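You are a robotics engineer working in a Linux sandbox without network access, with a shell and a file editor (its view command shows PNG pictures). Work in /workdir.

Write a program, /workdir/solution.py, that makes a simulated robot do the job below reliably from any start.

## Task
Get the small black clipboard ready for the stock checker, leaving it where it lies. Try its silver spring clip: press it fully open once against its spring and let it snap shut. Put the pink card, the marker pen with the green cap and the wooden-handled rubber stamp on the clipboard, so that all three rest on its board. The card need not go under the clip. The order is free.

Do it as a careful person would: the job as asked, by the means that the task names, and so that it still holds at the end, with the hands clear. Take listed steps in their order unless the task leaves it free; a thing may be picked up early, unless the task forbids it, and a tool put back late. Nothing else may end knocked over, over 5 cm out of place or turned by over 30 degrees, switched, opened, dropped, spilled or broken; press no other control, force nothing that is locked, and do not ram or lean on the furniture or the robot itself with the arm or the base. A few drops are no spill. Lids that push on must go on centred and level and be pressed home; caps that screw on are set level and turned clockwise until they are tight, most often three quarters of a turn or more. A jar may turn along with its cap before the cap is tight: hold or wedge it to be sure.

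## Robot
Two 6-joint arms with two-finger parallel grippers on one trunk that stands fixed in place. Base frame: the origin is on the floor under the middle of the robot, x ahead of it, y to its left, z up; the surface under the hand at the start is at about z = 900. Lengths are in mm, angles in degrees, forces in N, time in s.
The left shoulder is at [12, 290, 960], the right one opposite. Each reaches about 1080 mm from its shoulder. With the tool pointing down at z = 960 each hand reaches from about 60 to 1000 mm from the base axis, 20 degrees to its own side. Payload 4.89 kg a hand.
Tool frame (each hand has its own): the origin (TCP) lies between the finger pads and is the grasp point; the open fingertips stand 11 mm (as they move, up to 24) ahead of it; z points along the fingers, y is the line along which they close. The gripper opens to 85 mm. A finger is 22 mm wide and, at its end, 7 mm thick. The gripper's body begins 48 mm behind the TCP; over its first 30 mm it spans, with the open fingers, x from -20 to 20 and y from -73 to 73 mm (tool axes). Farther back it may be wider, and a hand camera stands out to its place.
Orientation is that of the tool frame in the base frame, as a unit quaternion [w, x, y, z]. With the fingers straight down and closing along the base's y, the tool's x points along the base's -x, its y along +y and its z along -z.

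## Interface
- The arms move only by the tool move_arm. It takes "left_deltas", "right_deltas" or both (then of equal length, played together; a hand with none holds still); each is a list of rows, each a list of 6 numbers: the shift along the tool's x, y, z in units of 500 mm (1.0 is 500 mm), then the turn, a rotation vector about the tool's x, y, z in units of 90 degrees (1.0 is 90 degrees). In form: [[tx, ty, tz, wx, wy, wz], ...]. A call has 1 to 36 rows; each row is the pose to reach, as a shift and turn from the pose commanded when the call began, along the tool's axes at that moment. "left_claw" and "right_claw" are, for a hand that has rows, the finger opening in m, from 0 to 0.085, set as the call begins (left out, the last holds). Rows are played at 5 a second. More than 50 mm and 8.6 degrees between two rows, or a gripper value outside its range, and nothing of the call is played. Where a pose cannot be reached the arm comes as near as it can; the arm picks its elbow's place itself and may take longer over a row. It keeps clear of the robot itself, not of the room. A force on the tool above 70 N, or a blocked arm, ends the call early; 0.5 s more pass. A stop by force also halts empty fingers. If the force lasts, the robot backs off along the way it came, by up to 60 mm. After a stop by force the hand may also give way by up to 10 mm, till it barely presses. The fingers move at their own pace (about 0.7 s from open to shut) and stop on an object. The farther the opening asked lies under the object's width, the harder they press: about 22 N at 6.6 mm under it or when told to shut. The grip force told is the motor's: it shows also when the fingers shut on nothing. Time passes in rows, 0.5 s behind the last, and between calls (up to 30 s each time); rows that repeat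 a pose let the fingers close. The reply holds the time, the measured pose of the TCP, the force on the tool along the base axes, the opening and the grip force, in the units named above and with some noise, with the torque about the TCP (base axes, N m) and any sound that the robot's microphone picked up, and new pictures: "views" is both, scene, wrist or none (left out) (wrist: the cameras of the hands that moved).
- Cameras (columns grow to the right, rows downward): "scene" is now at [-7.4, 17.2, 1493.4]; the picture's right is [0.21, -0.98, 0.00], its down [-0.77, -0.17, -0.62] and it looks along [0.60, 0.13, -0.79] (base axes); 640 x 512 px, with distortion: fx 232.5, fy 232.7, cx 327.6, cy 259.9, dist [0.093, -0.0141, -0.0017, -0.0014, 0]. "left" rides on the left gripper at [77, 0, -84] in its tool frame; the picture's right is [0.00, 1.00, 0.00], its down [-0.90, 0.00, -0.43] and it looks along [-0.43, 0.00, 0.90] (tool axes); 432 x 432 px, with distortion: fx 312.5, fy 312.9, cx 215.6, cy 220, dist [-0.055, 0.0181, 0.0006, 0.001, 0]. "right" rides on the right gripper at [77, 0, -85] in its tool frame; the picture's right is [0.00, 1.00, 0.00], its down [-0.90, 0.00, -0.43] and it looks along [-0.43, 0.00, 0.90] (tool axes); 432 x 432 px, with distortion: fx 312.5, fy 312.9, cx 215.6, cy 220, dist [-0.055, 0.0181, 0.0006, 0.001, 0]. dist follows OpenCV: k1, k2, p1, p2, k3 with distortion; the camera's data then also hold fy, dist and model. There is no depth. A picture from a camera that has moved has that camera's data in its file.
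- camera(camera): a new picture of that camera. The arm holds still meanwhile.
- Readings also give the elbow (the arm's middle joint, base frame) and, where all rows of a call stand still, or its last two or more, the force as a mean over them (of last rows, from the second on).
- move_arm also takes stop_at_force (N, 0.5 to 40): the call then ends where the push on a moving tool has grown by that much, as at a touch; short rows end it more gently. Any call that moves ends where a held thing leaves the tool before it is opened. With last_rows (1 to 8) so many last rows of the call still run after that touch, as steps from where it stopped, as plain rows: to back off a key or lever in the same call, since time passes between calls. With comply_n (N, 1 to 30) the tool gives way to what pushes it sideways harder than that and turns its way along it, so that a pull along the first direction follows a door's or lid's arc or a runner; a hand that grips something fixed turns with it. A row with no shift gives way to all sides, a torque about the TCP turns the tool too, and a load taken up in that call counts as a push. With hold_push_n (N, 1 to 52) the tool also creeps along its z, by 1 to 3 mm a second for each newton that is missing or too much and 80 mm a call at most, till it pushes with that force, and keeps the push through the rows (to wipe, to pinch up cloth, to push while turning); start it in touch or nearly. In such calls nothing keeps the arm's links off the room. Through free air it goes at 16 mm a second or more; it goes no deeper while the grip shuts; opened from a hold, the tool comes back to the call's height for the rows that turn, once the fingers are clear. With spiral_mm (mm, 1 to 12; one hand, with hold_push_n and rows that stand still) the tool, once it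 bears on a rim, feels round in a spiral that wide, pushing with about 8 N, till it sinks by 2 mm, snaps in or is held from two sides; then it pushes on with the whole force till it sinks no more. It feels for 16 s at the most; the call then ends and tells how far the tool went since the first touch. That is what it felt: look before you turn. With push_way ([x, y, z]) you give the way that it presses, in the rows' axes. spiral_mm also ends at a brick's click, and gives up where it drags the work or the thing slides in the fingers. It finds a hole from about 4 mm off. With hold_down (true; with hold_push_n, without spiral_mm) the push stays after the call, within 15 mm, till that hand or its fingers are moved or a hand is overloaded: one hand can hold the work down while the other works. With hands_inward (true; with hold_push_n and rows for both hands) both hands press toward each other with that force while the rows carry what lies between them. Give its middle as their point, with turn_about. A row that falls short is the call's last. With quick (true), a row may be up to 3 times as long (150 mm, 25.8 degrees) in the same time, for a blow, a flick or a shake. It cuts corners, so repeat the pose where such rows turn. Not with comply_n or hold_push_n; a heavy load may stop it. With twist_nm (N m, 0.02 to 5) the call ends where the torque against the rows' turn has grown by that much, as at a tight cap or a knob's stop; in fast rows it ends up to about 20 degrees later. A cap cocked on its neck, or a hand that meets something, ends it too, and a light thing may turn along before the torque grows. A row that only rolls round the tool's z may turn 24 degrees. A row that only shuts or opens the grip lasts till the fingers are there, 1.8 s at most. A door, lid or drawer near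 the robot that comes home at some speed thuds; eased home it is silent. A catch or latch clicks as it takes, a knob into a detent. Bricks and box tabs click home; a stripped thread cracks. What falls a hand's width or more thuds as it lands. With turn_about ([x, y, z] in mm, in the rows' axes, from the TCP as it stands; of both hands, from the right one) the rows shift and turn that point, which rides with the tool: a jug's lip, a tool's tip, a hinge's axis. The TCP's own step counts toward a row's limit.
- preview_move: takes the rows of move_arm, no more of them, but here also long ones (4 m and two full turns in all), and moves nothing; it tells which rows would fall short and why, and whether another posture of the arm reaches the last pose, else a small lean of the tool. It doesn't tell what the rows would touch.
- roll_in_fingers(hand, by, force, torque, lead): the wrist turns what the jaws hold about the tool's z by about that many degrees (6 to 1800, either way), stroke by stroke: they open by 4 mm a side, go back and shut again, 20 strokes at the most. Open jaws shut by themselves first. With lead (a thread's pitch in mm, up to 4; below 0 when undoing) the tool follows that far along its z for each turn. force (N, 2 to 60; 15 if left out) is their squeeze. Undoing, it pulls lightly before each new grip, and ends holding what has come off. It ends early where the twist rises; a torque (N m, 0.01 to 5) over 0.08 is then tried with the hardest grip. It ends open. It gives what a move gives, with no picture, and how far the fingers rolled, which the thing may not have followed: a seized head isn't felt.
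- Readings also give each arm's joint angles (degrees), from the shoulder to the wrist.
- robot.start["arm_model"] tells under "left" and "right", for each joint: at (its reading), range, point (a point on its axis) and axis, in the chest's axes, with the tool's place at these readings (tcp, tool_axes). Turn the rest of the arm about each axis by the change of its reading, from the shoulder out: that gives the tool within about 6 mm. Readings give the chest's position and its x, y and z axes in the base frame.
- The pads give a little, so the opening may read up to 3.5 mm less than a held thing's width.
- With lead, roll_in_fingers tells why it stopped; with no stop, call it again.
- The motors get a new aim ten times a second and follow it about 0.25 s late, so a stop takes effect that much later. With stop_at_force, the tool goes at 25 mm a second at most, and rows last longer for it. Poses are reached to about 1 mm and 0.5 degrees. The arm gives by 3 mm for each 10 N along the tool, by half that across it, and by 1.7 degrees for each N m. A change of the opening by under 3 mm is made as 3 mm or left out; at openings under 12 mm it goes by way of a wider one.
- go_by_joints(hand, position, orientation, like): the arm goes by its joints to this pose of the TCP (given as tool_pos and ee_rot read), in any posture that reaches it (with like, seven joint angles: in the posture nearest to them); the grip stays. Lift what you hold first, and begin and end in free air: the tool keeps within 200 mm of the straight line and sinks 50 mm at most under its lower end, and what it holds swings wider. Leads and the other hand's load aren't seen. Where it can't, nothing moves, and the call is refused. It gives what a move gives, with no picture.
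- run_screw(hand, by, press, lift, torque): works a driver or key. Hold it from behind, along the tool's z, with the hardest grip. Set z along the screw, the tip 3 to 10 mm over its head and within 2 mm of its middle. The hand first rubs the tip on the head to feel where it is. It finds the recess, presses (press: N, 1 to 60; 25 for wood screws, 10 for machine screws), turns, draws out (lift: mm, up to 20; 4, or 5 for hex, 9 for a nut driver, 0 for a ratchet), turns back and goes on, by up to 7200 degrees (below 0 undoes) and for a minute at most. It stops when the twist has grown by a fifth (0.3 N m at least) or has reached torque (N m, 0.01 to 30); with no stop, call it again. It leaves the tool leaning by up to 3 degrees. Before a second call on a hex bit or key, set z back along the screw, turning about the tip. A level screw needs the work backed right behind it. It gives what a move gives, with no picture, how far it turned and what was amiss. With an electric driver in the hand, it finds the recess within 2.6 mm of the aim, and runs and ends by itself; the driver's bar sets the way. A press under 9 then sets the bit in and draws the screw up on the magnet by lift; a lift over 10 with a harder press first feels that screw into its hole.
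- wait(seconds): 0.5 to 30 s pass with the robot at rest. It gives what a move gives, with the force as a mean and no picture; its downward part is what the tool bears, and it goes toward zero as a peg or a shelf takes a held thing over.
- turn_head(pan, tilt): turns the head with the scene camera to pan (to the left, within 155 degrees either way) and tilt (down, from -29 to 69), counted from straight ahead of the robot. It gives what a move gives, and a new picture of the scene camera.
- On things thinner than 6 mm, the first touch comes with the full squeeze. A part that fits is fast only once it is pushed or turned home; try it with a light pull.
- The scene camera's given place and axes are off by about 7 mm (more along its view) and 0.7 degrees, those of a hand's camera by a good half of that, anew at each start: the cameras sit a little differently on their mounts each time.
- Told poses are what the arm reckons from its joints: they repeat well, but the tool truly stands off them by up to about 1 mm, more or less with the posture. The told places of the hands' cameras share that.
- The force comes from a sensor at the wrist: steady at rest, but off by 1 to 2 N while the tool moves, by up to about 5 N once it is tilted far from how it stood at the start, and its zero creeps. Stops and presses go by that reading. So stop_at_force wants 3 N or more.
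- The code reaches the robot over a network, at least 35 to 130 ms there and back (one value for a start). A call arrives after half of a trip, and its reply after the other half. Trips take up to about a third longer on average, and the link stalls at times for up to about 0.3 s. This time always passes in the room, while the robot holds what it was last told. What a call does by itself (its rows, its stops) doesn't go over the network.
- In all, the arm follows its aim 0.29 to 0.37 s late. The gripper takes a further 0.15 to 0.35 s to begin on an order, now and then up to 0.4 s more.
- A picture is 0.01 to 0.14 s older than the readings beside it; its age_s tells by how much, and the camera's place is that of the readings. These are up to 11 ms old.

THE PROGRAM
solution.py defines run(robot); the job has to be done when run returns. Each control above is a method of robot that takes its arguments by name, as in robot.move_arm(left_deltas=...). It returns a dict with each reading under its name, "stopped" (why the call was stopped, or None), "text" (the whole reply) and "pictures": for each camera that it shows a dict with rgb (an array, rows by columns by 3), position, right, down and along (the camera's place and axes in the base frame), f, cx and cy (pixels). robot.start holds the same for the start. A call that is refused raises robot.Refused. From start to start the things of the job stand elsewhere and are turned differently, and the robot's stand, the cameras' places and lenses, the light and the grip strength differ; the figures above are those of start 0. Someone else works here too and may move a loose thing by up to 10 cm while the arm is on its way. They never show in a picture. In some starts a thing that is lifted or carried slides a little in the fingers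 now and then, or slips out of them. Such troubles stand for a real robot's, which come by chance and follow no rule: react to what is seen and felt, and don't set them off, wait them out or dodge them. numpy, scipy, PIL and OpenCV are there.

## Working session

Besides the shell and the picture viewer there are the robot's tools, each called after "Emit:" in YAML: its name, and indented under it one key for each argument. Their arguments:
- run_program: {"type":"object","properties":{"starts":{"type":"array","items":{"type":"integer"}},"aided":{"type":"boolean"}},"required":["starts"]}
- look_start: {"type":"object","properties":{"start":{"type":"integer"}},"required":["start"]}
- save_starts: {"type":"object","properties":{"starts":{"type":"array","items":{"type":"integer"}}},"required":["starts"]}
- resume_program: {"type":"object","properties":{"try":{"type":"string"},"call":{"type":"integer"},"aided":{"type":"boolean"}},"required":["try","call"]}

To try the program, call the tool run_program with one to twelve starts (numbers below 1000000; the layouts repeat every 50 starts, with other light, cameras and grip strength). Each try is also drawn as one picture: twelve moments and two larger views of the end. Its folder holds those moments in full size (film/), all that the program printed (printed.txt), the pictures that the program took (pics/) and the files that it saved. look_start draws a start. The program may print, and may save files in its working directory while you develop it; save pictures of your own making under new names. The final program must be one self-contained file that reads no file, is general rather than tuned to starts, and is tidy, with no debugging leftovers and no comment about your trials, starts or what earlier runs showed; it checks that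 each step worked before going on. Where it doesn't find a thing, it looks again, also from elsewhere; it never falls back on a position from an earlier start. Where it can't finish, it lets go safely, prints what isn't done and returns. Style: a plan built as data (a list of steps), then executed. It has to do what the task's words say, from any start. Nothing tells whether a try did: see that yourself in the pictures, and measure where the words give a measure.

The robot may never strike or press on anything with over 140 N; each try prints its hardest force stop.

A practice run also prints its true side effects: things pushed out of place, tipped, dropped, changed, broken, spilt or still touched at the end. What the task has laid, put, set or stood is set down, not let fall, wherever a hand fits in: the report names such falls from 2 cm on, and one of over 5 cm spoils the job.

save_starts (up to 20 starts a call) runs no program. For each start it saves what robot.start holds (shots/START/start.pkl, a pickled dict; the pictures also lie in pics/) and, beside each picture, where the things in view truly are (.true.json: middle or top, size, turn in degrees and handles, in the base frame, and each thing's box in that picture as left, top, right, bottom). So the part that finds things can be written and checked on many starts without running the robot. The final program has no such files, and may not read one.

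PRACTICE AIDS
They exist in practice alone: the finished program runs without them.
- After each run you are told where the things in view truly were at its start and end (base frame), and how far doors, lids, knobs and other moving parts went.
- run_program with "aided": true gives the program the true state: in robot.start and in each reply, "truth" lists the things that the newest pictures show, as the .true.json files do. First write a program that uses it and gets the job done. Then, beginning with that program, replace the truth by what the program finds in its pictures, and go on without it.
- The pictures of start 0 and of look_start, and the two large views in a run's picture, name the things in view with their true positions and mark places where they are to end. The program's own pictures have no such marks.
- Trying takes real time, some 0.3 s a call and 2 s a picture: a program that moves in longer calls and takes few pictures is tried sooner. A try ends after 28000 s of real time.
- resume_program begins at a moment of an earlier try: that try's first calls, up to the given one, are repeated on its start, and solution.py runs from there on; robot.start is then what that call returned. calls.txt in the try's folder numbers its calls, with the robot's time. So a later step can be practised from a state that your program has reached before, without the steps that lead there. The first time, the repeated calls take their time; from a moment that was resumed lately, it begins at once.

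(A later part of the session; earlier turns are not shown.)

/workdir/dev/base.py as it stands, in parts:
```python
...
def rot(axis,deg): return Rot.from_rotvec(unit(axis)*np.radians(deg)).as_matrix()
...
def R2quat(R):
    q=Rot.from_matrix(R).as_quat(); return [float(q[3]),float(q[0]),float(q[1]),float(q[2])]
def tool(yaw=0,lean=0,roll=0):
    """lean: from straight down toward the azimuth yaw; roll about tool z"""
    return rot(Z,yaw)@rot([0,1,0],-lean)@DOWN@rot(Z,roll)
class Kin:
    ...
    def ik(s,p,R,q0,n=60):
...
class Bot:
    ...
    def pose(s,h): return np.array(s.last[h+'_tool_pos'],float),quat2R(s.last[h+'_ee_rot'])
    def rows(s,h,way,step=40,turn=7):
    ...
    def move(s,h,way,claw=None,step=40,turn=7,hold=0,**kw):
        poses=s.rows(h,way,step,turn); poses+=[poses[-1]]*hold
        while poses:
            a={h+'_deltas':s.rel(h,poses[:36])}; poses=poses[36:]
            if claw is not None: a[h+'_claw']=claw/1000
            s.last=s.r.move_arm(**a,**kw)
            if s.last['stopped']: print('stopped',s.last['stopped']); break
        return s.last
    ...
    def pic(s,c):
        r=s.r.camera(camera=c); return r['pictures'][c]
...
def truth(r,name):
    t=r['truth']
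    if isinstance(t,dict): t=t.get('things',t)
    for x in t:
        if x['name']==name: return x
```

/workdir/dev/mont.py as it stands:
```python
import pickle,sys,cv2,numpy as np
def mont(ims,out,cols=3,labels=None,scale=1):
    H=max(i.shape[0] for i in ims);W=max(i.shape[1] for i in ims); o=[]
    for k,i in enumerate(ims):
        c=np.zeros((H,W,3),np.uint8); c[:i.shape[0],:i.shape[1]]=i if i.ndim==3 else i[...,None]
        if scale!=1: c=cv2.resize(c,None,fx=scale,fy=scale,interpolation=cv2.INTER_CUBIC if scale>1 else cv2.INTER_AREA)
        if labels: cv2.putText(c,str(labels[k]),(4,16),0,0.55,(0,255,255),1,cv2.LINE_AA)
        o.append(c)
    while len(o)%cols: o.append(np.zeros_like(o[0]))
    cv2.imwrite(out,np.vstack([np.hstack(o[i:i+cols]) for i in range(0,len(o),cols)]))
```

View /workdir/view/a.png

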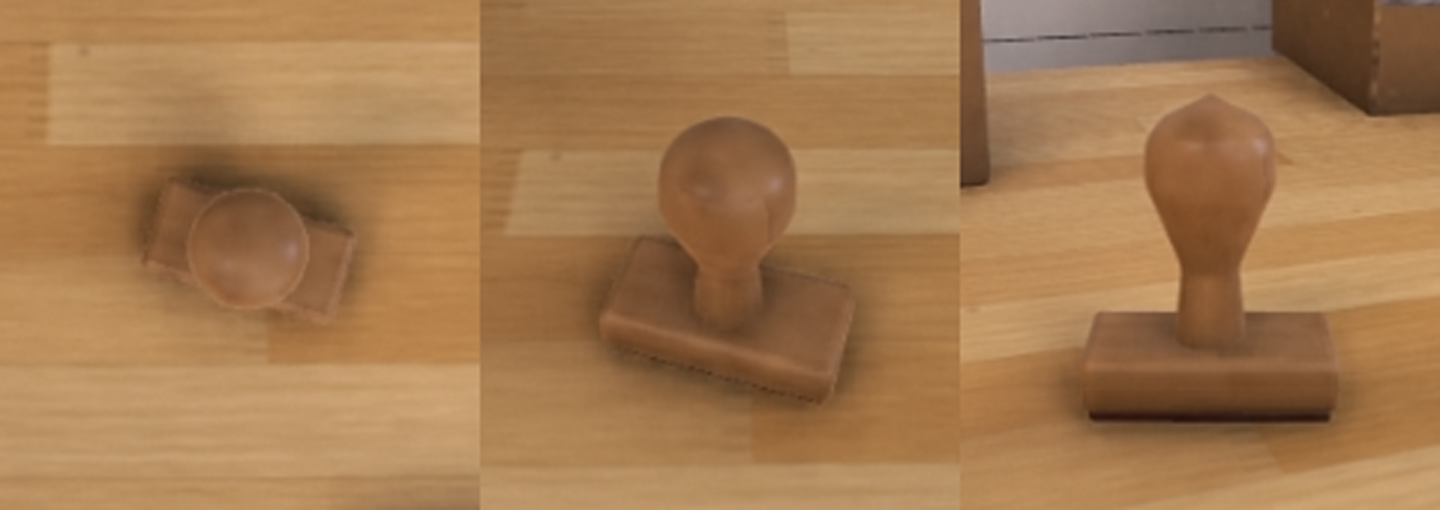

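```bash
cd /workdir; cat > dev/ex2.py <<'E'
def run(robot):
    b=Bot(robot); h='right'; K=Kin(robot.start['arm_model'][h])
    u=np.array([.978,-.208,0]);v=np.array([.208,.978,0]);C=np.array([785,-225,0])
    def log(tag,name=None):
        r=b.last; t=truth(r,name) if name else None
        print(tag,np.array(r[h+'_tool_pos']),'F',r[h+'_wrist_force'],'gap',r[h+'_finger_gap'],r[h+'_grasp_force'],r['stopped'],{k:t[k] for k in t if k in('now','centre','yaw','tilt')} if t else '',[l for l in r['text'].split('\n') if 'ound' in l or 'hear' in l])
    R=tool(-12,10); z=R[:,2]
    b.move(h,[(C+u*60+Z*1060,R)],claw=0,views='wrist')
    edge=C+u*91  # rear edge of the fingertips
    def at(zt): return edge+Z*zt-R[:,0]*11-z*24
    b.move(h,[(at(945),R)],views='wrist',hold=2); log('hover','small clipboard clip')
    for zt in np.arange(933,915,-1.5):
        p0,R0=b.pose(h)
        d=R.T@np.array([0,0,-12 if zt==933 else -1.5])/500
        b.last=robot.move_arm(right_deltas=[list(d)+[0,0,0]]*3); log(f'{zt}','small clipboard clip')
        if b.last[h+'_wrist_force'][2]>35: break
    b.pic(h)
    d=R.T@np.array([0,0,50.])/500
    b.last=robot.move_arm(right_deltas=[list(d)+[0,0,0]]*2,quick=True,views='wrist'); log('up','small clipboard clip'); print(b.last['text']); log('','small clipboard')
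    # card
    c=truth(robot.start,'index card'); P=np.array(c['centre']); yaw=(c['yaw']+90)%180-90
    R=tool(yaw-90 if yaw>0 else yaw+90,0)
    b.move(h,[([650,-200,1080],tool(0,0)),(P+Z*60,R)],claw=40,views='both'); log('over card','index card')
    b.move(h,[(P+Z*30,R)]); 
    b.move(h,[(P+Z*10,R)],step=2,stop_at_force=4); log('touch','index card'); print(b.last['text'])
    p,_=b.pose(h)
    R2=rot(Z,-yaw)@R; goal=np.array([447-38+63.5+12,-140,p[2]])
    b.move(h,[(goal,R2)],step=10,turn=3,hold_push_n=5,views='both'); log('slid','index card'); print(b.last['text'])
    p,_=b.pose(h)
    b.move(h,[(p+Z*150,R2)],views='both'); log('up','index card')
    b.move(h,[([480,-200,1150],tool(0,0))],views='both'); log('up','index card')
    for roll in (90,-90):
        Rh=tool(0,90,roll); print(roll,Rh[:,0])
        for seed in ([45,0,0,130,40,-45,90],[45,0,0,130,40,-45,-90]):
            print(K.ik(np.array([380,-140,1000.]),Rh,seed))
E
cat dev/base.py dev/ex2.py > solution.py
```

```text
(no output)
```

Emit:
run_program:
  starts: [0]
  aided: true

```text
start 0: the program ran to its end; ended at 34 s after 22 calls; force stops 0; side effects: none; picture: runs/004_start0/film.png
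truly, at the start (base frame, mm): small clipboard clip middle [859.0, -241.0, 920.0], turned to -0.0 degrees (shut 0.0, open 25.0); index card middle [556.0, -154.0, 901.0], turned 157.0 degrees; small clipboard middle [785.0, -225.0, 909.0], turned -102.0 degrees; marker pen middle [630.0, 277.0, 908.0], turned 0.0 degrees; rubber stamp middle [728.0, 375.0, 939.0], turned 73.0 degrees; sachet middle [564.0, 136.0, 908.0]; white label roll middle [743.0, -369.0, 958.0], turned -90.0 degrees; white label roll middle [707.0, -453.0, 958.0], turned -90.0 degrees; sachet middle [594.0, 26.0, 908.0]; low open carton middle [730.0, -412.0, 952.0], turned -107.0 degrees; marker cap middle [630.0, 222.0, 910.0], turned 0.0 degrees; label roll middle [688.0, 60.0, 937.0], turned -80.0 degrees; label roll middle [765.0, -105.0, 929.0], turned -70.0 degrees; handwritten note middle [555.0, -615.0, 900.0], its own corners [[520.0, -541.0, 901.0], [493.0, -668.0, 900.0], [590.0, -689.0, 900.0], [617.0, -562.0, 900.0]], 100% lying open; label roll middle [778.0, 5.0, 929.0], turned -20.0 degrees
truly, at the end (base frame, mm): small clipboard clip middle [859.0, -241.0, 920.0], turned to -0.0 degrees (shut 0.0, open 25.0); index card middle [516.0, -143.0, 901.0], turned 167.0 degrees; small clipboard middle [785.0, -225.0, 909.0], turned -102.0 degrees; marker pen middle [630.0, 277.0, 908.0], turned 0.0 degrees; rubber stamp middle [728.0, 375.0, 939.0], turned 73.0 degrees; sachet middle [564.0, 136.0, 908.0]; sachet middle [594.0, 26.0, 908.0]; marker cap middle [630.0, 222.0, 910.0], turned 0.0 degrees; label roll middle [688.0, 60.0, 937.0], turned -80.0 degrees; white label roll middle [743.0, -369.0, 958.0], turned -90.0 degrees; label roll middle [765.0, -105.0, 929.0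], turned -70.0 degrees; white label roll middle [707.0, -453.0, 958.0], turned -90.0 degrees; low open carton middle [730.0, -412.0, 952.0], turned -107.0 degrees; label roll middle [778.0, 5.0, 929.0], turned -20.0 degrees
truly, parts that move: small clipboard clip turns from 0 (shut) to 25 (open) degrees: -0 at the start, -0 to 13.5 on the way, -0 at the end
now lies on the row's line, as far along as the tool got {'centre': [556.0, -154.0, 901.0], 'yaw': 157.0, 'tilt': 0} []
clock: 26.9
left_tool_pos: [455.6, 131.7, 1210.2]
left_ee_rot: [0.0, 0.0, 1.0, 0.0]
left_wrist_force: [0.2, 0.8, -0.5]
left_wrist_torque: [-0.12, 0.03, 0.05]
left_finger_gap: 85.1
left_grasp_force: 0.0
left_joint angles: [20.2, -2.1, 0.0, 82.2, 80.1, 90.0, 20.2]
left_elbow: [43.0, 418.9, 1385.0]
right_tool_pos: [556.6, -154.1, 924.5]
right_ee_rot: [0.0, -0.552, 0.834, 0.0]
right_wrist_force: [0.0, -0.1, 0.3]
right_wrist_torque: [0.02, -0.02, 0.0]
right_finger_gap: 40.0
right_grasp_force: 0.0
right_joint angles: [14.4, 15.3, 0.0, 105.9, 121.2, 90.0, -52.6]
right_elbow: [167.1, -385.1, 1369.9]
right joints allow a turn about the tool's z of: [220.0, -120.0]
chest position: [-0.0, 0.0, 960.0]
chest axes: [[1.0, 0.0, 0.0], [0.0, 1.0, 0.0], [0.0, 0.0, 1.0]]
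head pan, tilt: [12.3, 51.7]
stopped in row 7 (right hand): the force on the tool changed by as much as was asked; the commanded pose now lies on the row's line, as far along as the tool got
slid [ 484.3 -140.2  924.1] F [1.4, -1.1, 5.8] gap 40.3 0.6 None {'centre': [516.0, -143.0, 901.0], 'yaw': 167.0, 'tilt': 0} []
clock: 29.2
left_tool_pos: [455.5, 131.7, 1210.2]
left_ee_rot: [0.0, 0.0, 1.0, 0.0]
left_wrist_force: [0.1, 0.7, -0.4]
left_wrist_torque: [-0.11, 0.01, 0.06]
left_finger_gap: 85.1
left_grasp_force: 0.1
left_joint angles: [20.2, -2.1, 0.0, 82.2, 80.1, 90.0, 20.2]
left_elbow: [43.0, 418.9, 1385.0]
right_tool_pos: [484.3, -140.2, 924.1]
right_ee_rot: [0.002, -0.707, 0.707, -0.002]
right_wrist_force: [1.4, -1.1, 5.8]
right_wrist_torque: [-0.08, -0.01, -0.04]
right_finger_gap: 40.3
right_grasp_force: 0.6
right_joint angles: [18.1, 8.3, 0.0, 115.0, 123.5, 90.1, -71.9]
right_elbow: [116.0, -394.0, 1380.8]
right joints allow a turn about the tool's z of: [240.0, -100.0]
chest position: [-0.0, 0.0, 960.0]
chest axes: [[1.0, 0.0, 0.0001], [0.0, 1.0, 0.0], [-0.0001, 0.0, 1.0]]
head pan, tilt: [12.3, 51.7]
up [ 485.4 -140.7 1073. ] F [-0.3, 0.4, -0.3] gap 40.0 0.0 None {'centre': [516.0, -143.0, 901.0], 'yaw': 167.0, 'tilt': 0} []
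up [ 480.1 -199.6 1149.8] F [0.7, 0.5, -0.6] gap 40.0 0.0 None {'centre': [516.0, -143.0, 901.0], 'yaw': 167.0, 'tilt': 0} []
90 [-0.  1. -0.]
[  47.    -1.5    0.   138.1   46.6 -137.   -90. ]
[  47.    -1.5    0.   138.1   46.6 -137.   -90. ]
-90 [-0. -1. -0.]
[  47.    -1.5    0.   138.1   46.6 -137.    90. ]
[  47.    -1.5    0.   138.1   46.6 -137.  -270. ]
```

```bash
cd /workdir; d=$(ls -d runs/* | tail -1); grep -v "^left_\|^chest\|^head\|elbow" $d/printed.txt | cut -c1-260
```

```text
hover [ 880.7 -245.   970.8] F [0.1, 0.2, -0.2] gap 0.0 17.0 None {'centre': [859.0, -241.0, 920.0], 'now': -0.0} []
933.0 [ 880.6 -244.9  958.9] F [-0.4, 0.4, -0.7] gap 0.0 16.2 None {'centre': [859.0, -241.0, 920.0], 'now': -0.0} []
931.5 [ 880.6 -244.9  956.9] F [-0.2, 0.4, -0.3] gap 0.0 16.3 None {'centre': [859.0, -241.0, 920.0], 'now': -0.0} []
930.0 [ 880.6 -245.   955.9] F [-0.5, 0.4, -0.3] gap 0.0 17.0 None {'centre': [859.0, -241.0, 920.0], 'now': -0.0} []
928.5 [ 880.6 -244.8  954.3] F [-0.1, 0.7, 1.4] gap 0.0 11.9 None {'centre': [859.0, -241.0, 920.0], 'now': -0.0} []
927.0 [ 880.6 -244.8  954.2] F [-0.1, 0.7, 3.5] gap 0.0 12.7 None {'centre': [859.0, -241.0, 920.0], 'now': -0.0} []
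925.5 [ 880.6 -244.8  954.1] F [-0.4, 0.2, 5.4] gap 0.0 11.8 None {'centre': [859.0, -241.0, 920.0], 'now': -0.0} []
924.0 [ 880.7 -244.8  953.8] F [-0.3, 0.4, 8.2] gap 0.0 11.7 None {'centre': [859.0, -241.0, 920.0], 'now': 0.6} []
922.5 [ 880.9 -245.   953. ] F [0.3, -0.1, 8.8] gap 0.0 11.9 None {'centre': [859.0, -241.0, 920.0], 'now': 2.9} []
921.0 [ 881.  -245.   952.3] F [2.0, 0.7, 9.5] gap 0.0 12.4 None {'centre': [859.0, -241.0, 920.0], 'now': 5.0} []
919.5 [ 881.2 -245.3  950.8] F [1.5, 0.4, 9.8] gap 0.0 12.5 None {'centre': [858.0, -241.0, 921.0], 'now': 8.7} []
918.0 [ 881.5 -245.2  949.5] F [1.6, -0.1, 10.2] gap 0.0 11.3 None {'centre': [858.0, -241.0, 921.0], 'now': 12.1} []
916.5 [ 881.7 -245.2  948.9] F [1.2, 0.0, 12.6] gap 0.0 11.9 None {'centre': [858.0, -241.0, 921.0], 'now': 13.5} []
up [ 880.3 -245.6  992. ] F [-0.5, 0.6, -1.0] gap 0.0 16.4 None {'centre': [859.0, -241.0, 920.0], 'now': -0.0} []
clock: 20.2
right_tool_pos: [880.3, -245.6, 992.0]
right_ee_rot: [0.086, 0.107, 0.991, -0.01]
right_wrist_force: [-0.5, 0.6, -1.0]
right_wrist_torque: [-0.11, -0.1, -0.02]
right_finger_gap: 0.0
right_grasp_force: 16.4
right_joint angles: [3.6, 45.3, 0.0, 51.4, 106.2, 92.8, 15.7]
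right joints allow a turn about the tool's z of: [160.0, -190.0]
 [ 880.3 -245.6  992. ] F [-0.5, 0.6, -1.0] gap 0.0 16.4 None {'centre': [785.0, -225.0, 909.0], 'yaw': -102.0, 'tilt': 0} []
over card [ 555.7 -153.8  960.9] F [0.7, 0.7, 0.6] gap 40.0 0.0 None {'centre': [556.0, -154.0, 901.0], 'yaw': 157.0, 'tilt': 0} []
stopped stopped in row 7 (right hand): the force on the tool changed by as much as was asked; the commanded pose now lies on the row's line, as far along as the tool got
touch [ 556.6 -154.1  924.5] F [0.0, -0.1, 0.3] gap 40.0 0.0 stopped in row 7 (right hand): the force on the tool changed by as much as was asked; the commanded pose now lies on the row's line, as far along as the tool got {'centre': [556.0, -154.0, 901.0], 'y
clock: 26.9
right_tool_pos: [556.6, -154.1, 924.5]
right_ee_rot: [0.0, -0.552, 0.834, 0.0]
right_wrist_force: [0.0, -0.1, 0.3]
right_wrist_torque: [0.02, -0.02, 0.0]
right_finger_gap: 40.0
right_grasp_force: 0.0
right_joint angles: [14.4, 15.3, 0.0, 105.9, 121.2, 90.0, -52.6]
right joints allow a turn about the tool's z of: [220.0, -120.0]
stopped in row 7 (right hand): the force on the tool changed by as much as was asked; the commanded pose now lies on the row's line, as far along as the tool got
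slid [ 484.3 -140.2  924.1] F [1.4, -1.1, 5.8] gap 40.3 0.6 None {'centre': [516.0, -143.0, 901.0], 'yaw': 167.0, 'tilt': 0} []
clock: 29.2
right_tool_pos: [484.3, -140.2, 924.1]
right_ee_rot: [0.002, -0.707, 0.707, -0.002]
right_wrist_force: [1.4, -1.1, 5.8]
right_wrist_torque: [-0.08, -0.01, -0.04]
right_finger_gap: 40.3
right_grasp_force: 0.6
right_joint angles: [18.1, 8.3, 0.0, 115.0, 123.5, 90.1, -71.9]
right joints allow a turn about the tool's z of: [240.0, -100.0]
up [ 485.4 -140.7 1073. ] F [-0.3, 0.4, -0.3] gap 40.0 0.0 None {'centre': [516.0, -143.0, 901.0], 'yaw': 167.0, 'tilt': 0} []
up [ 480.1 -199.6 1149.8] F [0.7, 0.5, -0.6] gap 40.0 0.0 None {'centre': [516.0, -143.0, 901.0], 'yaw': 167.0, 'tilt': 0} []
90 [-0.  1. -0.]
[  47.    -1.5    0.   138.1   46.6 -137.   -90. ]
[  47.    -1.5    0.   138.1   46.6 -137.   -90. ]
-90 [-0. -1. -0.]
[  47.    -1.5    0.   138.1   46.6 -137.    90. ]
[  47.    -1.5    0.   138.1   46.6 -137.  -270. ]
```

```bash
cd /workdir; cat > dev/ex3.py <<'E'
def run(robot):
    b=Bot(robot); h='right'; K=Kin(robot.start['arm_model'][h])
    u=np.array([.978,-.208,0]);v=np.array([.208,.978,0]);C=np.array([785,-225,0])
    def log(tag,name=None):
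        r=b.last; t=truth(r,name) if name else None
        print(tag,np.array(r[h+'_tool_pos']),'F',r[h+'_wrist_force'],'gap',r[h+'_finger_gap'],r[h+'_grasp_force'],(r['stopped'] or '')[:60],*([t[k] for k in t if k in('now','centre','yaw','tilt','foot_top_z')] if t else []),*[l for l in r['text'].split('\n') if 'ound' in l or 'hear' in l])
    R=tool(-12,10); z=R[:,2]
    b.move(h,[(C+u*60+Z*1060,R)],claw=0,views='wrist')
    for uu in (93,):
        edge=C+u*uu
        def at(zt): return edge+Z*zt-R[:,0]*11-z*24
        b.move(h,[(at(936),R)],views='wrist',hold=2); log('hover','small clipboard clip')
        for k in range(16):
            d=R.T@np.array([0,0,-12 if k==0 else -2])/500
            b.last=robot.move_arm(right_deltas=[list(d)+[0,0,0]]*3); log(f'{k}','small clipboard clip')
            if b.last[h+'_wrist_force'][2]>32: break
        b.pic(h)
        d=R.T@np.array([0,0,100.])/500
        b.last=robot.move_arm(right_deltas=[list(d)+[0,0,0]]*3,quick=True,views='wrist'); log('up','small clipboard clip'); log('','small clipboard')
    c=truth(robot.start,'index card'); P=np.array(c['centre']); yaw=(c['yaw']+90)%180-90
    R=tool(yaw-90 if yaw>0 else yaw+90,0); R=tool(yaw,0); ax=rot(Z,yaw)@np.array([1,0,0]); G=P+ax*20
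    b.move(h,[([650,-200,1080],tool(0,0)),(G+Z*60,R)],claw=45,views='both'); log('over card','index card')
    b.move(h,[(G+Z*28,R)]); 
    b.last=robot.move_arm(right_deltas=[[0]*6]*8,hold_push_n=6); log('touch','index card')
    p,_=b.pose(h)
    R2=rot(Z,-yaw)@R; goal=np.array([447-38+63.5+20,-140,p[2]])
    b.move(h,[(goal,R2)],step=10,turn=3,hold=1,hold_push_n=6,views='both'); log('slid','index card')
    p,_=b.pose(h)
    b.move(h,[(p+Z*100,R2)],views='both'); log('up','index card')
    b.move(h,[([450,-200,1150],tool(0,0))],views='both'); log('up','index card')
    Rh=tool(0,90,90); pre=np.array([380,-140,1080.])
    q=K.ik(pre,Rh,[45,0,0,130,40,-135,-90]); print(q)
    b.last=robot.go_by_joints(hand=h,position=list(pre),orientation=R2quat(Rh),like=[float(x) for x in q]); log('flip'); print(b.last[h+'_joint angles'],b.last['clock'])
    b.move(h,[([360,-140,1000],Rh),([360,-140,900.5],Rh)],claw=30,views='both',hold=1); log('pre','index card')
    c=truth(b.last,'index card'); near=c['centre'][0]-63.5
    b.move(h,[([near,c['centre'][1],900.7],Rh)],step=10,hold=1,views='both'); log('in','index card')
    b.move(h,[b.pose(h)],claw=0,hold=5,views='both'); log('shut','index card')
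    p,_=b.pose(h)
    b.move(h,[(p+[0,0,15],Rh),(p+[0,0,120],Rh)],step=15,views='both'); log('lift','index card')
    def held(pitch,far_z):
        R=tool(-12,90-pitch,90); return C+u*13-v*21+Z*far_z-R[:,2]*127,R
    b.move(h,[held(22,970)],step=25,turn=4,views='both'); log('over','index card')
    b.move(h,[held(22,913)],step=10,hold=1,views='both'); log('down','index card'); print(b.last[h+'_joint angles'])
    S={}
    robot.turn_head(pan=-15,tilt=40)
    b.move(h,[b.pose(h)],claw=18,hold=4,views='both'); log('open','index card')
    pickle.dump(S,open('ex.pkl','wb'))
E
cat dev/base.py dev/ex3.py > solution.py; cat > dev/last.sh <<'E'
d=$(ls -d /workdir/runs/* | tail -1); echo $d; cut -c1-${1:-220} $d/printed.txt
E
```

```text
(no output)
```

Emit:
run_program:
  starts: [0]
  aided: true

```text
start 0: the program ran to its end; ended at 56 s after 32 calls; force stops 1, the hardest at 70 N; side effects: none; picture: runs/005_start0/film.png
truly, at the start (base frame, mm): small clipboard clip middle [859.0, -241.0, 920.0], turned to -0.0 degrees (shut 0.0, open 25.0); index card middle [556.0, -154.0, 901.0], turned 157.0 degrees; small clipboard middle [785.0, -225.0, 909.0], turned -102.0 degrees; marker pen middle [630.0, 277.0, 908.0], turned 0.0 degrees; rubber stamp middle [728.0, 375.0, 939.0], turned 73.0 degrees; sachet middle [564.0, 136.0, 908.0]; white label roll middle [743.0, -369.0, 958.0], turned -90.0 degrees; white label roll middle [707.0, -453.0, 958.0], turned -90.0 degrees; sachet middle [594.0, 26.0, 908.0]; low open carton middle [730.0, -412.0, 952.0], turned -107.0 degrees; marker cap middle [630.0, 222.0, 910.0], turned 0.0 degrees; label roll middle [688.0, 60.0, 937.0], turned -80.0 degrees; label roll middle [765.0, -105.0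, 929.0], turned -70.0 degrees; handwritten note middle [555.0, -615.0, 900.0], its own corners [[520.0, -541.0, 901.0], [493.0, -668.0, 900.0], [590.0, -689.0, 900.0], [617.0, -562.0, 900.0]], 100% lying open; label roll middle [778.0, 5.0, 929.0], turned -20.0 degrees
truly, at the end (base frame, mm): small clipboard clip middle [861.0, -241.0, 920.0], turned to -0.0 degrees (shut 0.0, open 25.0); index card middle [501.0, -141.0, 901.0], turned 169.0 degrees; small clipboard middle [787.0, -226.0, 909.0], turned -102.0 degrees; marker pen middle [630.0, 277.0, 908.0], turned 0.0 degrees; rubber stamp middle [728.0, 375.0, 939.0], turned 73.0 degrees; label roll middle [765.0, -105.0, 929.0], turned -70.0 degrees; white label roll middle [743.0, -369.0, 958.0], turned -90.0 degrees; low open carton middle [730.0, -412.0, 952.0], turned -107.0 degrees; white label roll middle [707.0, -453.0, 958.0], turned -90.0 degrees; label roll middle [778.0, 5.0, 929.0], turned -20.0 degrees; sachet middle [594.0, 26.0, 908.0]; label roll middle [688.0, 60.0, 937.0], turned -80.0 degrees; wad of clear bags middle [890.0, 3.0, 963.0]; sachet middle [564.0, 136.0, 908.0]; small open carton middle [1015.0, -315.0, 950.0], turned -99.0 degrees; marker cap middle [630.0, 222.0, 910.0], turned 0.0 degrees
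truly, parts that move: small clipboard clip turns from 0 (shut) to 25 (open) degrees: -0 at the start, -0 to 25 on the way, -0 at the end
] gap 0.0 12.4  [858.0, -241.0, 921.0] 20.8
7 [ 883.8 -246.1  945.6] F [0.8, -1.2, 16.5] gap 0.0 12.3  [858.0, -240.0, 921.0] 25.0 heard: thud
8 [ 883.8 -246.1  945.5] F [-0.2, 0.7, 19.9] gap 0.0 12.1  [858.0, -240.0, 921.0] 25.0
9 [ 883.8 -246.1  945.4] F [-0.7, 0.5, 23.4] gap 0.0 11.7  [858.0, -240.0, 921.0] 25.0
10 [ 883.8 -246.1  945.4] F [-0.9, 0.3, 26.8] gap 0.0 11.9  [858.0, -240.0, 921.0] 25.0
11 [ 883.8 -246.   945.4] F [-1.3, 0.3, 30.2] gap 0.0 11.6  [858.0, -240.0, 921.0] 25.0
12 [ 883.8 -246.   945.3] F [-1.7, 0.2, 33.0] gap 0.0 12.2  [858.0, -240.0, 921.0] 25.0
up [ 883.  -246.  1024.8] F [-0.3, 0.1, -0.2] gap 0.0 16.3  [861.0, -241.0, 920.0] -0.0
 [ 883.  -246.  1024.8] F [-0.3, 0.1, -0.2] gap 0.0 16.3  [787.0, -226.0, 909.0] -102.0 0 [900.0, 919.0]
over card [ 574.4 -161.7  962. ] F [0.1, 0.6, 0.2] gap 44.8 0.1  [556.0, -154.0, 901.0] 157.0 0 [900.0, 902.0]
touch [ 574.5 -162.1  923.5] F [-0.9, 0.0, 6.9] gap 45.1 0.8  [556.0, -154.0, 901.0] 157.0 0 [900.0, 902.0]
slid [ 493.  -139.2  923.5] F [1.8, -0.6, 5.0] gap 45.1 1.0  [498.0, -139.0, 901.0] 168.0 0 [900.0, 902.0]
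up [ 492.8 -139.9 1021.9] F [0.4, 0.4, 0.1] gap 44.8 0.2  [497.0, -139.0, 901.0] 168.0 0 [900.0, 902.0]
up [ 450.1 -200.6 1149.3] F [0.7, 0.5, -0.5] gap 44.8 0.0  [497.0, -139.0, 901.0] 168.0 0 [900.0, 902.0]
[  47.   -11.     0.   131.2   30.2 -137.   -90. ]
flip [ 379.8 -139.8 1080.4] F [-3.0, 1.3, -2.5] gap 44.8 0.0 
[47.1, -11.0, 0.0, 131.2, 30.2, -137.0, -90.3] 38.1
pre [ 360.3 -139.6  899.8] F [-2.5, 0.8, -3.1] gap 29.6 0.2  [497.0, -139.0, 901.0] 168.0 0 [900.0, 902.0]
in [ 423.3 -138.5  897.6] F [-29.6, 7.2, -10.2] gap 34.0 7.1  [497.0, -139.0, 901.0] 168.0 0 [900.0, 902.0]
stopped stopped in row 1 (right hand): the force on the tool passed its limit at 70 N (the readings are from after the stop); the commanded pose is now the measured one
shut [ 421.  -138.6  900.7] F [-6.1, -1.2, 8.9] gap 2.2 16.4 stopped in row 1 (right hand): the force on the tool passed  [498.0, -139.0, 908.0] 169.0 7 [898.0, 917.0]
lift [ 421.8 -139.5 1017.2] F [-2.7, 0.8, -2.8] gap 7.8 0.1  [501.0, -141.0, 901.0] 169.0 0 [900.0, 902.0]
over [ 678.4 -223.7 1018.7] F [-2.2, 0.5, -1.8] gap 7.8 0.1  [501.0, -141.0, 901.0] 169.0 0 [900.0, 902.0]
down [ 678.3 -224.   961. ] F [-2.0, 1.4, -2.9] gap 7.8 0.0  [501.0, -141.0, 901.0] 169.0 0 [900.0, 902.0]
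[14.6, 21.8, 0.0, 101.0, 8.7, -114.3, -79.6]
open [ 678.3 -224.   961.1] F [-2.0, 1.3, -2.7] gap 17.8 0.1  [501.0, -141.0, 901.0] 169.0 0 [900.0, 902.0]
```

```bash
cd /workdir; sh dev/last.sh | head -22; ls runs/005_start0/pics/*.png | xargs -n1 basename | tr '\n' ' '
```

```text
/workdir/runs/005_start0
hover [ 882.8 -245.9  961.5] F [-0.1, 0.4, -0.5] gap 0.0 17.0  [859.0, -241.0, 920.0] -0.0
0 [ 883.  -245.6  954.4] F [-0.7, 0.1, 7.6] gap 0.0 11.6  [859.0, -241.0, 920.0] 0.8
1 [ 883.5 -245.8  952.5] F [0.9, -0.1, 8.9] gap 0.0 12.1  [859.0, -241.0, 920.0] 5.4
2 [ 883.7 -246.   951.2] F [1.8, 0.6, 9.7] gap 0.0 11.9  [859.0, -241.0, 921.0] 8.3
3 [ 883.6 -245.7  949.7] F [2.2, 1.2, 10.9] gap 0.0 12.8  [858.0, -241.0, 921.0] 12.2
4 [ 883.9 -245.9  949. ] F [2.4, -0.5, 12.2] gap 0.0 11.9  [858.0, -241.0, 921.0] 14.1
5 [ 883.9 -245.8  948.1] F [1.8, 1.4, 14.4] gap 0.0 12.2  [858.0, -241.0, 921.0] 16.9
6 [ 884.1 -246.   946.9] F [1.2, 1.5, 15.8] gap 0.0 12.4  [858.0, -241.0, 921.0] 20.8
7 [ 883.8 -246.1  945.6] F [0.8, -1.2, 16.5] gap 0.0 12.3  [858.0, -240.0, 921.0] 25.0 heard: thud
8 [ 883.8 -246.1  945.5] F [-0.2, 0.7, 19.9] gap 0.0 12.1  [858.0, -240.0, 921.0] 25.0
9 [ 883.8 -246.1  945.4] F [-0.7, 0.5, 23.4] gap 0.0 11.7  [858.0, -240.0, 921.0] 25.0
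10 [ 883.8 -246.1  945.4] F [-0.9, 0.3, 26.8] gap 0.0 11.9  [858.0, -240.0, 921.0] 25.0
11 [ 883.8 -246.   945.4] F [-1.3, 0.3, 30.2] gap 0.0 11.6  [858.0, -240.0, 921.0] 25.0
12 [ 883.8 -246.   945.3] F [-1.7, 0.2, 33.0] gap 0.0 12.2  [858.0, -240.0, 921.0] 25.0
up [ 883.  -246.  1024.8] F [-0.3, 0.1, -0.2] gap 0.0 16.3  [861.0, -241.0, 920.0] -0.0
 [ 883.  -246.  1024.8] F [-0.3, 0.1, -0.2] gap 0.0 16.3  [787.0, -226.0, 909.0] -102.0 0 [900.0, 919.0]
over card [ 574.4 -161.7  962. ] F [0.1, 0.6, 0.2] gap 44.8 0.1  [556.0, -154.0, 901.0] 157.0 0 [900.0, 902.0]
touch [ 574.5 -162.1  923.5] F [-0.9, 0.0, 6.9] gap 45.1 0.8  [556.0, -154.0, 901.0] 157.0 0 [900.0, 902.0]
slid [ 493.  -139.2  923.5] F [1.8, -0.6, 5.0] gap 45.1 1.0  [498.0, -139.0, 901.0] 168.0 0 [900.0, 902.0]
up [ 492.8 -139.9 1021.9] F [0.4, 0.4, 0.1] gap 44.8 0.2  [497.0, -139.0, 901.0] 168.0 0 [900.0, 902.0]
up [ 450.1 -200.6 1149.3] F [0.7, 0.5, -0.5] gap 44.8 0.0  [497.0, -139.0, 901.0] 168.0 0 [900.0, 902.0]
000_left.png 000_right.png 000_scene.png 001_right.png 002_right.png 019_right.png 020_right.png 021_right.png 021_scene.png 024_right.png 024_scene.png 025_right.png 025_scene.png 026_right.png 026_scene.png 029_right.png 029_scene.png 030_right.png 030_scene.png 031_right.png 031_scene.png 032_right.png 032_scene.png 033_right.png 033_scene.png 034_right.png 034_scene.png 035_scene.png 036_right.png 036_scene.png 
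```

```bash
cd /workdir; cat > dev/pics.py <<'E'
import sys,glob; sys.path.insert(0,'/workdir/dev')
from mont import *
d=glob.glob(f'/workdir/runs/{int(sys.argv[1]):03d}_*')[0]; cols=int(sys.argv[2]); sc=float(sys.argv[3])
fs=[]
for a in sys.argv[4:]: fs+=sorted(glob.glob(f'{d}/{a}.png' if '/' in a else f'{d}/pics/{a}*.png'))
mont([cv2.imread(f) for f in fs],'/workdir/view/a.png',cols,[f.split('/')[-1][:-4] for f in fs],sc)
E
python3 dev/pics.py 5 4 0.7 019_r 021_r 024_r 025_r 029_r 030_r 031_r 034_r 030_s 031_s 034_s 035_s
```

```text
(no output)
```

View /workdir/view/a.png

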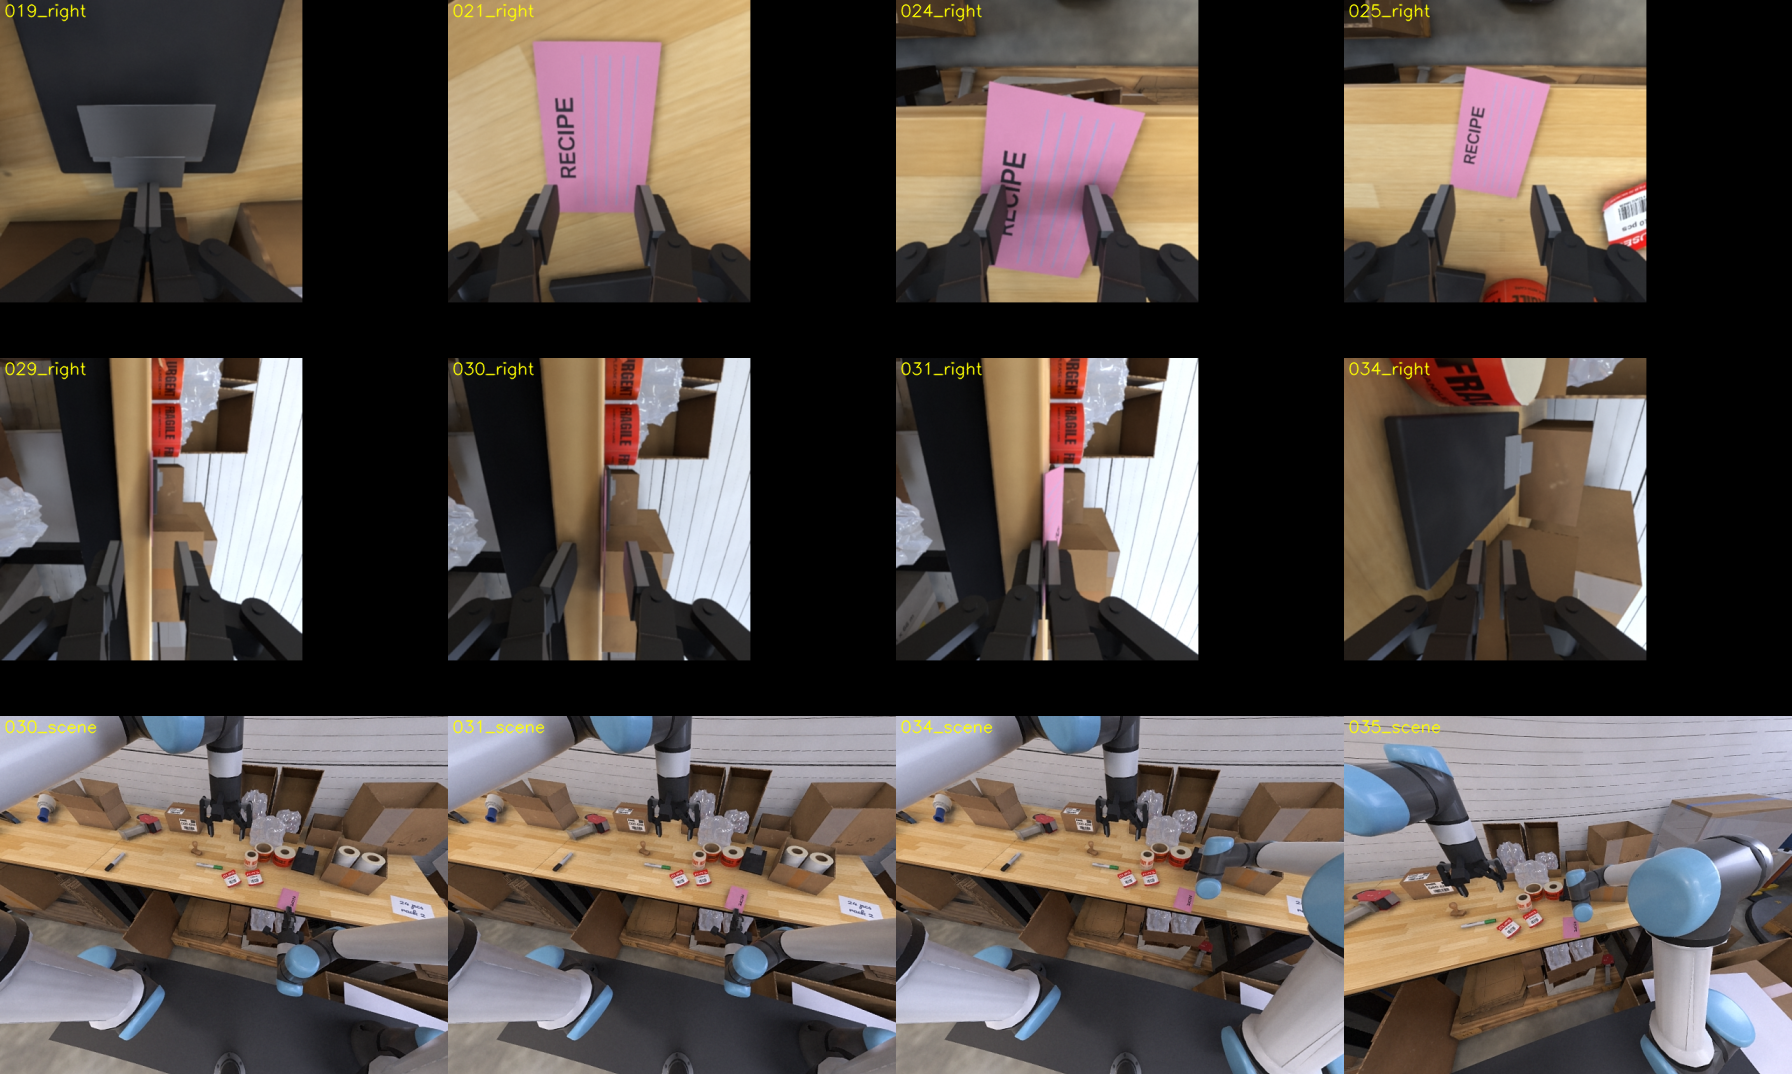

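```bash
cd /workdir; cat > dev/ex4.py <<'E'
def run(robot):
    b=Bot(robot); h='right'; K=Kin(robot.start['arm_model'][h])
    u=np.array([.978,-.208,0]);v=np.array([.208,.978,0]);C=np.array([785,-225,0])
    def log(tag,name=None):
        r=b.last; t=truth(r,name) if name else None
        print(tag,np.array(r[h+'_tool_pos']),'F',r[h+'_wrist_force'],'gap',r[h+'_finger_gap'],r[h+'_grasp_force'],(r['stopped'] or '')[:60],*([t[k] for k in t if k in('now','centre','yaw','tilt','foot_top_z')] if t else []),*[l for l in r['text'].split('\n') if 'ound' in l or 'hear' in l])
    def rel(poses,**kw):
        b.last=robot.move_arm(right_deltas=b.rel(h,poses),**kw)
    c=truth(robot.start,'index card'); P=np.array(c['centre']); yaw=(c['yaw']+90)%180-90
    R=tool(yaw,0); ax=rot(Z,yaw)@np.array([1,0,0]); G=P+ax*20
    b.move(h,[(G+Z*60,R)],claw=45,views='wrist'); log('over card','index card')
    b.move(h,[(G+Z*30,R)],hold=1); 
    b.move(h,[(G+Z*15,R)],step=2,stop_at_force=3); log('touch','index card')
    p,R=b.pose(h)
    rel([(p-Z*3,R)]*3); log('press','index card')
    p,_=b.pose(h)
    R2=rot(Z,-yaw)@R; goal=np.array([447-40+63.5+20,-140,p[2]])
    ps=b.rows(h,[(goal,R2)],step=10,turn=3)
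    for k in range(0,len(ps),4):
        rel([(np.r_[q[:2],b.pose(h)[0][2]],S) for q,S in ps[k:k+4]]); log('slid','index card')
    p,_=b.pose(h)
    b.move(h,[(p+Z*100,R2)],views='wrist'); log('up','index card')
    Rh=tool(0,90,90); pre=np.array([360,-140,1080.])
    q=K.ik(pre,Rh,[45,0,0,130,40,-135,-90]); print(q)
    b.last=robot.go_by_joints(hand=h,position=list(pre),orientation=R2quat(Rh),like=[float(x) for x in q]); log('flip'); print(b.last[h+'_joint angles'],b.last['clock'])
    b.move(h,[([360,-140,900.5],Rh)],claw=24,views='wrist',hold=1); log('pre','index card')
    c=truth(b.last,'index card'); near=c['centre'][0]-63.5
    if near>415: return
    b.move(h,[([near,c['centre'][1],900.7],Rh)],step=10,hold=1,views='wrist'); log('in','index card')
    b.move(h,[b.pose(h)],claw=0,hold=5,views='wrist'); log('shut','index card')
    p,_=b.pose(h)
    b.move(h,[(p+[0,0,15],Rh),(p+[0,0,120],Rh)],step=15,views='wrist'); log('lift','index card')
    def held(pitch,far_z):
        R=tool(-12,90-pitch,90); return C+u*13-v*21+Z*far_z-R[:,2]*127,R
    b.move(h,[held(22,970)],step=25,turn=4,views='wrist'); log('over','index card')
    b.move(h,[held(22,913)],step=10,hold=1,views='wrist'); log('down','index card'); print(b.last[h+'_joint angles'])
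    b.move(h,[b.pose(h)],claw=18,hold=4,views='wrist'); log('open','index card')
    # lower pad tip pose by pitch
    def tipat(pitch,uu,zz,gap=18):
        R=tool(-12,90-pitch,90); return C+u*uu-v*21+Z*zz-R[:,2]*24+R[:,1]*gap/2,R
    p,R=b.pose(h); t=p+R[:,2]*24-R[:,1]*9; print('tip',(t-C)@u,t[2])
    t0=((t-C)@u,t[2])
    for pitch,uu,zz in [(30,t0[0]-8,935),(38,t0[0]-16,924),(46,t0[0]-22,917),(48,t0[0]-30,914),(48,t0[0]-45,914),(48,t0[0]-55,960)]:
        b.move(h,[tipat(pitch,uu,zz)],step=5,turn=3,views='wrist'); log(f'{pitch}','index card')
E
cat dev/base.py dev/ex4.py > solution.py
```

```text
(no output)
```

Emit:
run_program:
  starts: [0]
  aided: true

```text
start 0: the program ran to its end; ended at 18 s after 10 calls; force stops 0; side effects: none; picture: runs/006_start0/film.png
truly, at the start (base frame, mm): small clipboard clip middle [859.0, -241.0, 920.0], turned to -0.0 degrees (shut 0.0, open 25.0); index card middle [556.0, -154.0, 901.0], turned 157.0 degrees; small clipboard middle [785.0, -225.0, 909.0], turned -102.0 degrees; marker pen middle [630.0, 277.0, 908.0], turned 0.0 degrees; rubber stamp middle [728.0, 375.0, 939.0], turned 73.0 degrees; sachet middle [564.0, 136.0, 908.0]; white label roll middle [743.0, -369.0, 958.0], turned -90.0 degrees; white label roll middle [707.0, -453.0, 958.0], turned -90.0 degrees; sachet middle [594.0, 26.0, 908.0]; low open carton middle [730.0, -412.0, 952.0], turned -107.0 degrees; marker cap middle [630.0, 222.0, 910.0], turned 0.0 degrees; label roll middle [688.0, 60.0, 937.0], turned -80.0 degrees; label roll middle [765.0, -105.0, 929.0], turned -70.0 degrees; handwritten note middle [555.0, -615.0, 900.0], its own corners [[520.0, -541.0, 901.0], [493.0, -668.0, 900.0], [590.0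, -689.0, 900.0], [617.0, -562.0, 900.0]], 100% lying open; label roll middle [778.0, 5.0, 929.0], turned -20.0 degrees
truly, at the end (base frame, mm): small clipboard clip middle [859.0, -241.0, 920.0], turned to -0.0 degrees (shut 0.0, open 25.0); index card middle [495.0, -140.0, 901.0], turned 167.0 degrees; small clipboard middle [785.0, -225.0, 909.0], turned -102.0 degrees; marker pen middle [630.0, 277.0, 908.0], turned 0.0 degrees; rubber stamp middle [728.0, 375.0, 939.0], turned 73.0 degrees; sachet middle [594.0, 26.0, 908.0]; sachet middle [564.0, 136.0, 908.0]; marker cap middle [630.0, 222.0, 910.0], turned 0.0 degrees; label roll middle [688.0, 60.0, 937.0], turned -80.0 degrees; label roll middle [765.0, -105.0, 929.0], turned -70.0 degrees; label roll middle [778.0, 5.0, 929.0], turned -20.0 degrees
truly, parts that move: small clipboard clip turns from 0 (shut) to 25 (open) degrees: -0 at the start, -0 to -0 on the way, -0 at the end
over card [ 573.6 -161.7  960.7] F [-0.2, 0.1, 0.7] gap 45.1 0.0  [556.0, -154.0, 901.0] 157.0 0 [900.0, 902.0]
stopped stopped in row 6 (right hand): the force on the tool changed by as much as was asked; the commanded pose now lies on the row's line, as far along as the tool got
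touch [ 574.5 -161.7  923.7] F [0.2, 0.7, 0.8] gap 45.1 0.4 stopped in row 6 (right hand): the force on the tool changed [556.0, -154.0, 901.0] 157.0 0 [900.0, 902.0]
press [ 574.7 -161.6  923.4] F [-0.8, 1.0, 6.4] gap 45.5 1.4  [556.0, -154.0, 901.0] 157.0 0 [900.0, 902.0]
slid [ 538.7 -152.1  923.5] F [2.0, -0.5, 5.9] gap 45.5 0.5  [531.0, -149.0, 901.0] 161.0 0 [900.0, 902.0]
slid [ 499.8 -142.8  923.4] F [3.0, 1.0, 6.6] gap 45.9 1.5  [502.0, -142.0, 901.0] 165.0 0 [900.0, 902.0]
slid [ 490.6 -139.6  923.5] F [3.4, 0.1, 6.6] gap 45.9 0.7  [496.0, -140.0, 901.0] 167.0 0 [900.0, 902.0]
up [ 490.3 -139.9 1021. ] F [0.3, 0.3, -0.2] gap 45.1 0.1  [495.0, -140.0, 901.0] 167.0 0 [900.0, 902.0]
[  50.4  -11.8    0.   131.8   30.  -140.4  -90. ]
flip [ 359.8 -140.  1080. ] F [-2.6, 1.3, -3.2] gap 45.1 0.0 
[50.2, -11.9, 0.0, 131.8, 29.6, -140.0, -89.8] 16.4
pre [ 360.2 -139.8  899.8] F [-2.6, 1.0, -3.1] gap 24.4 0.0  [495.0, -140.0, 901.0] 167.0 0 [900.0, 902.0]
```

```bash
cd /workdir; sh dev/last.sh | head -12; python3 dev/pics.py 6 6 0.6 01?_r 02?_r
```

```text
/workdir/runs/006_start0
over card [ 573.6 -161.7  960.7] F [-0.2, 0.1, 0.7] gap 45.1 0.0  [556.0, -154.0, 901.0] 157.0 0 [900.0, 902.0]
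stopped stopped in row 6 (right hand): the force on the tool changed by as much as was asked; the commanded pose now lies on the row's line, as far along as the tool got
touch [ 574.5 -161.7  923.7] F [0.2, 0.7, 0.8] gap 45.1 0.4 stopped in row 6 (right hand): the force on the tool changed [556.0, -154.0, 901.0] 157.0 0 [900.0, 902.0]
press [ 574.7 -161.6  923.4] F [-0.8, 1.0, 6.4] gap 45.5 1.4  [556.0, -154.0, 901.0] 157.0 0 [900.0, 902.0]
slid [ 538.7 -152.1  923.5] F [2.0, -0.5, 5.9] gap 45.5 0.5  [531.0, -149.0, 901.0] 161.0 0 [900.0, 902.0]
slid [ 499.8 -142.8  923.4] F [3.0, 1.0, 6.6] gap 45.9 1.5  [502.0, -142.0, 901.0] 165.0 0 [900.0, 902.0]
slid [ 490.6 -139.6  923.5] F [3.4, 0.1, 6.6] gap 45.9 0.7  [496.0, -140.0, 901.0] 167.0 0 [900.0, 902.0]
up [ 490.3 -139.9 1021. ] F [0.3, 0.3, -0.2] gap 45.1 0.1  [495.0, -140.0, 901.0] 167.0 0 [900.0, 902.0]
[  50.4  -11.8    0.   131.8   30.  -140.4  -90. ]
flip [ 359.8 -140.  1080. ] F [-2.6, 1.3, -3.2] gap 45.1 0.0 
[50.2, -11.9, 0.0, 131.8, 29.6, -140.0, -89.8] 16.4
```

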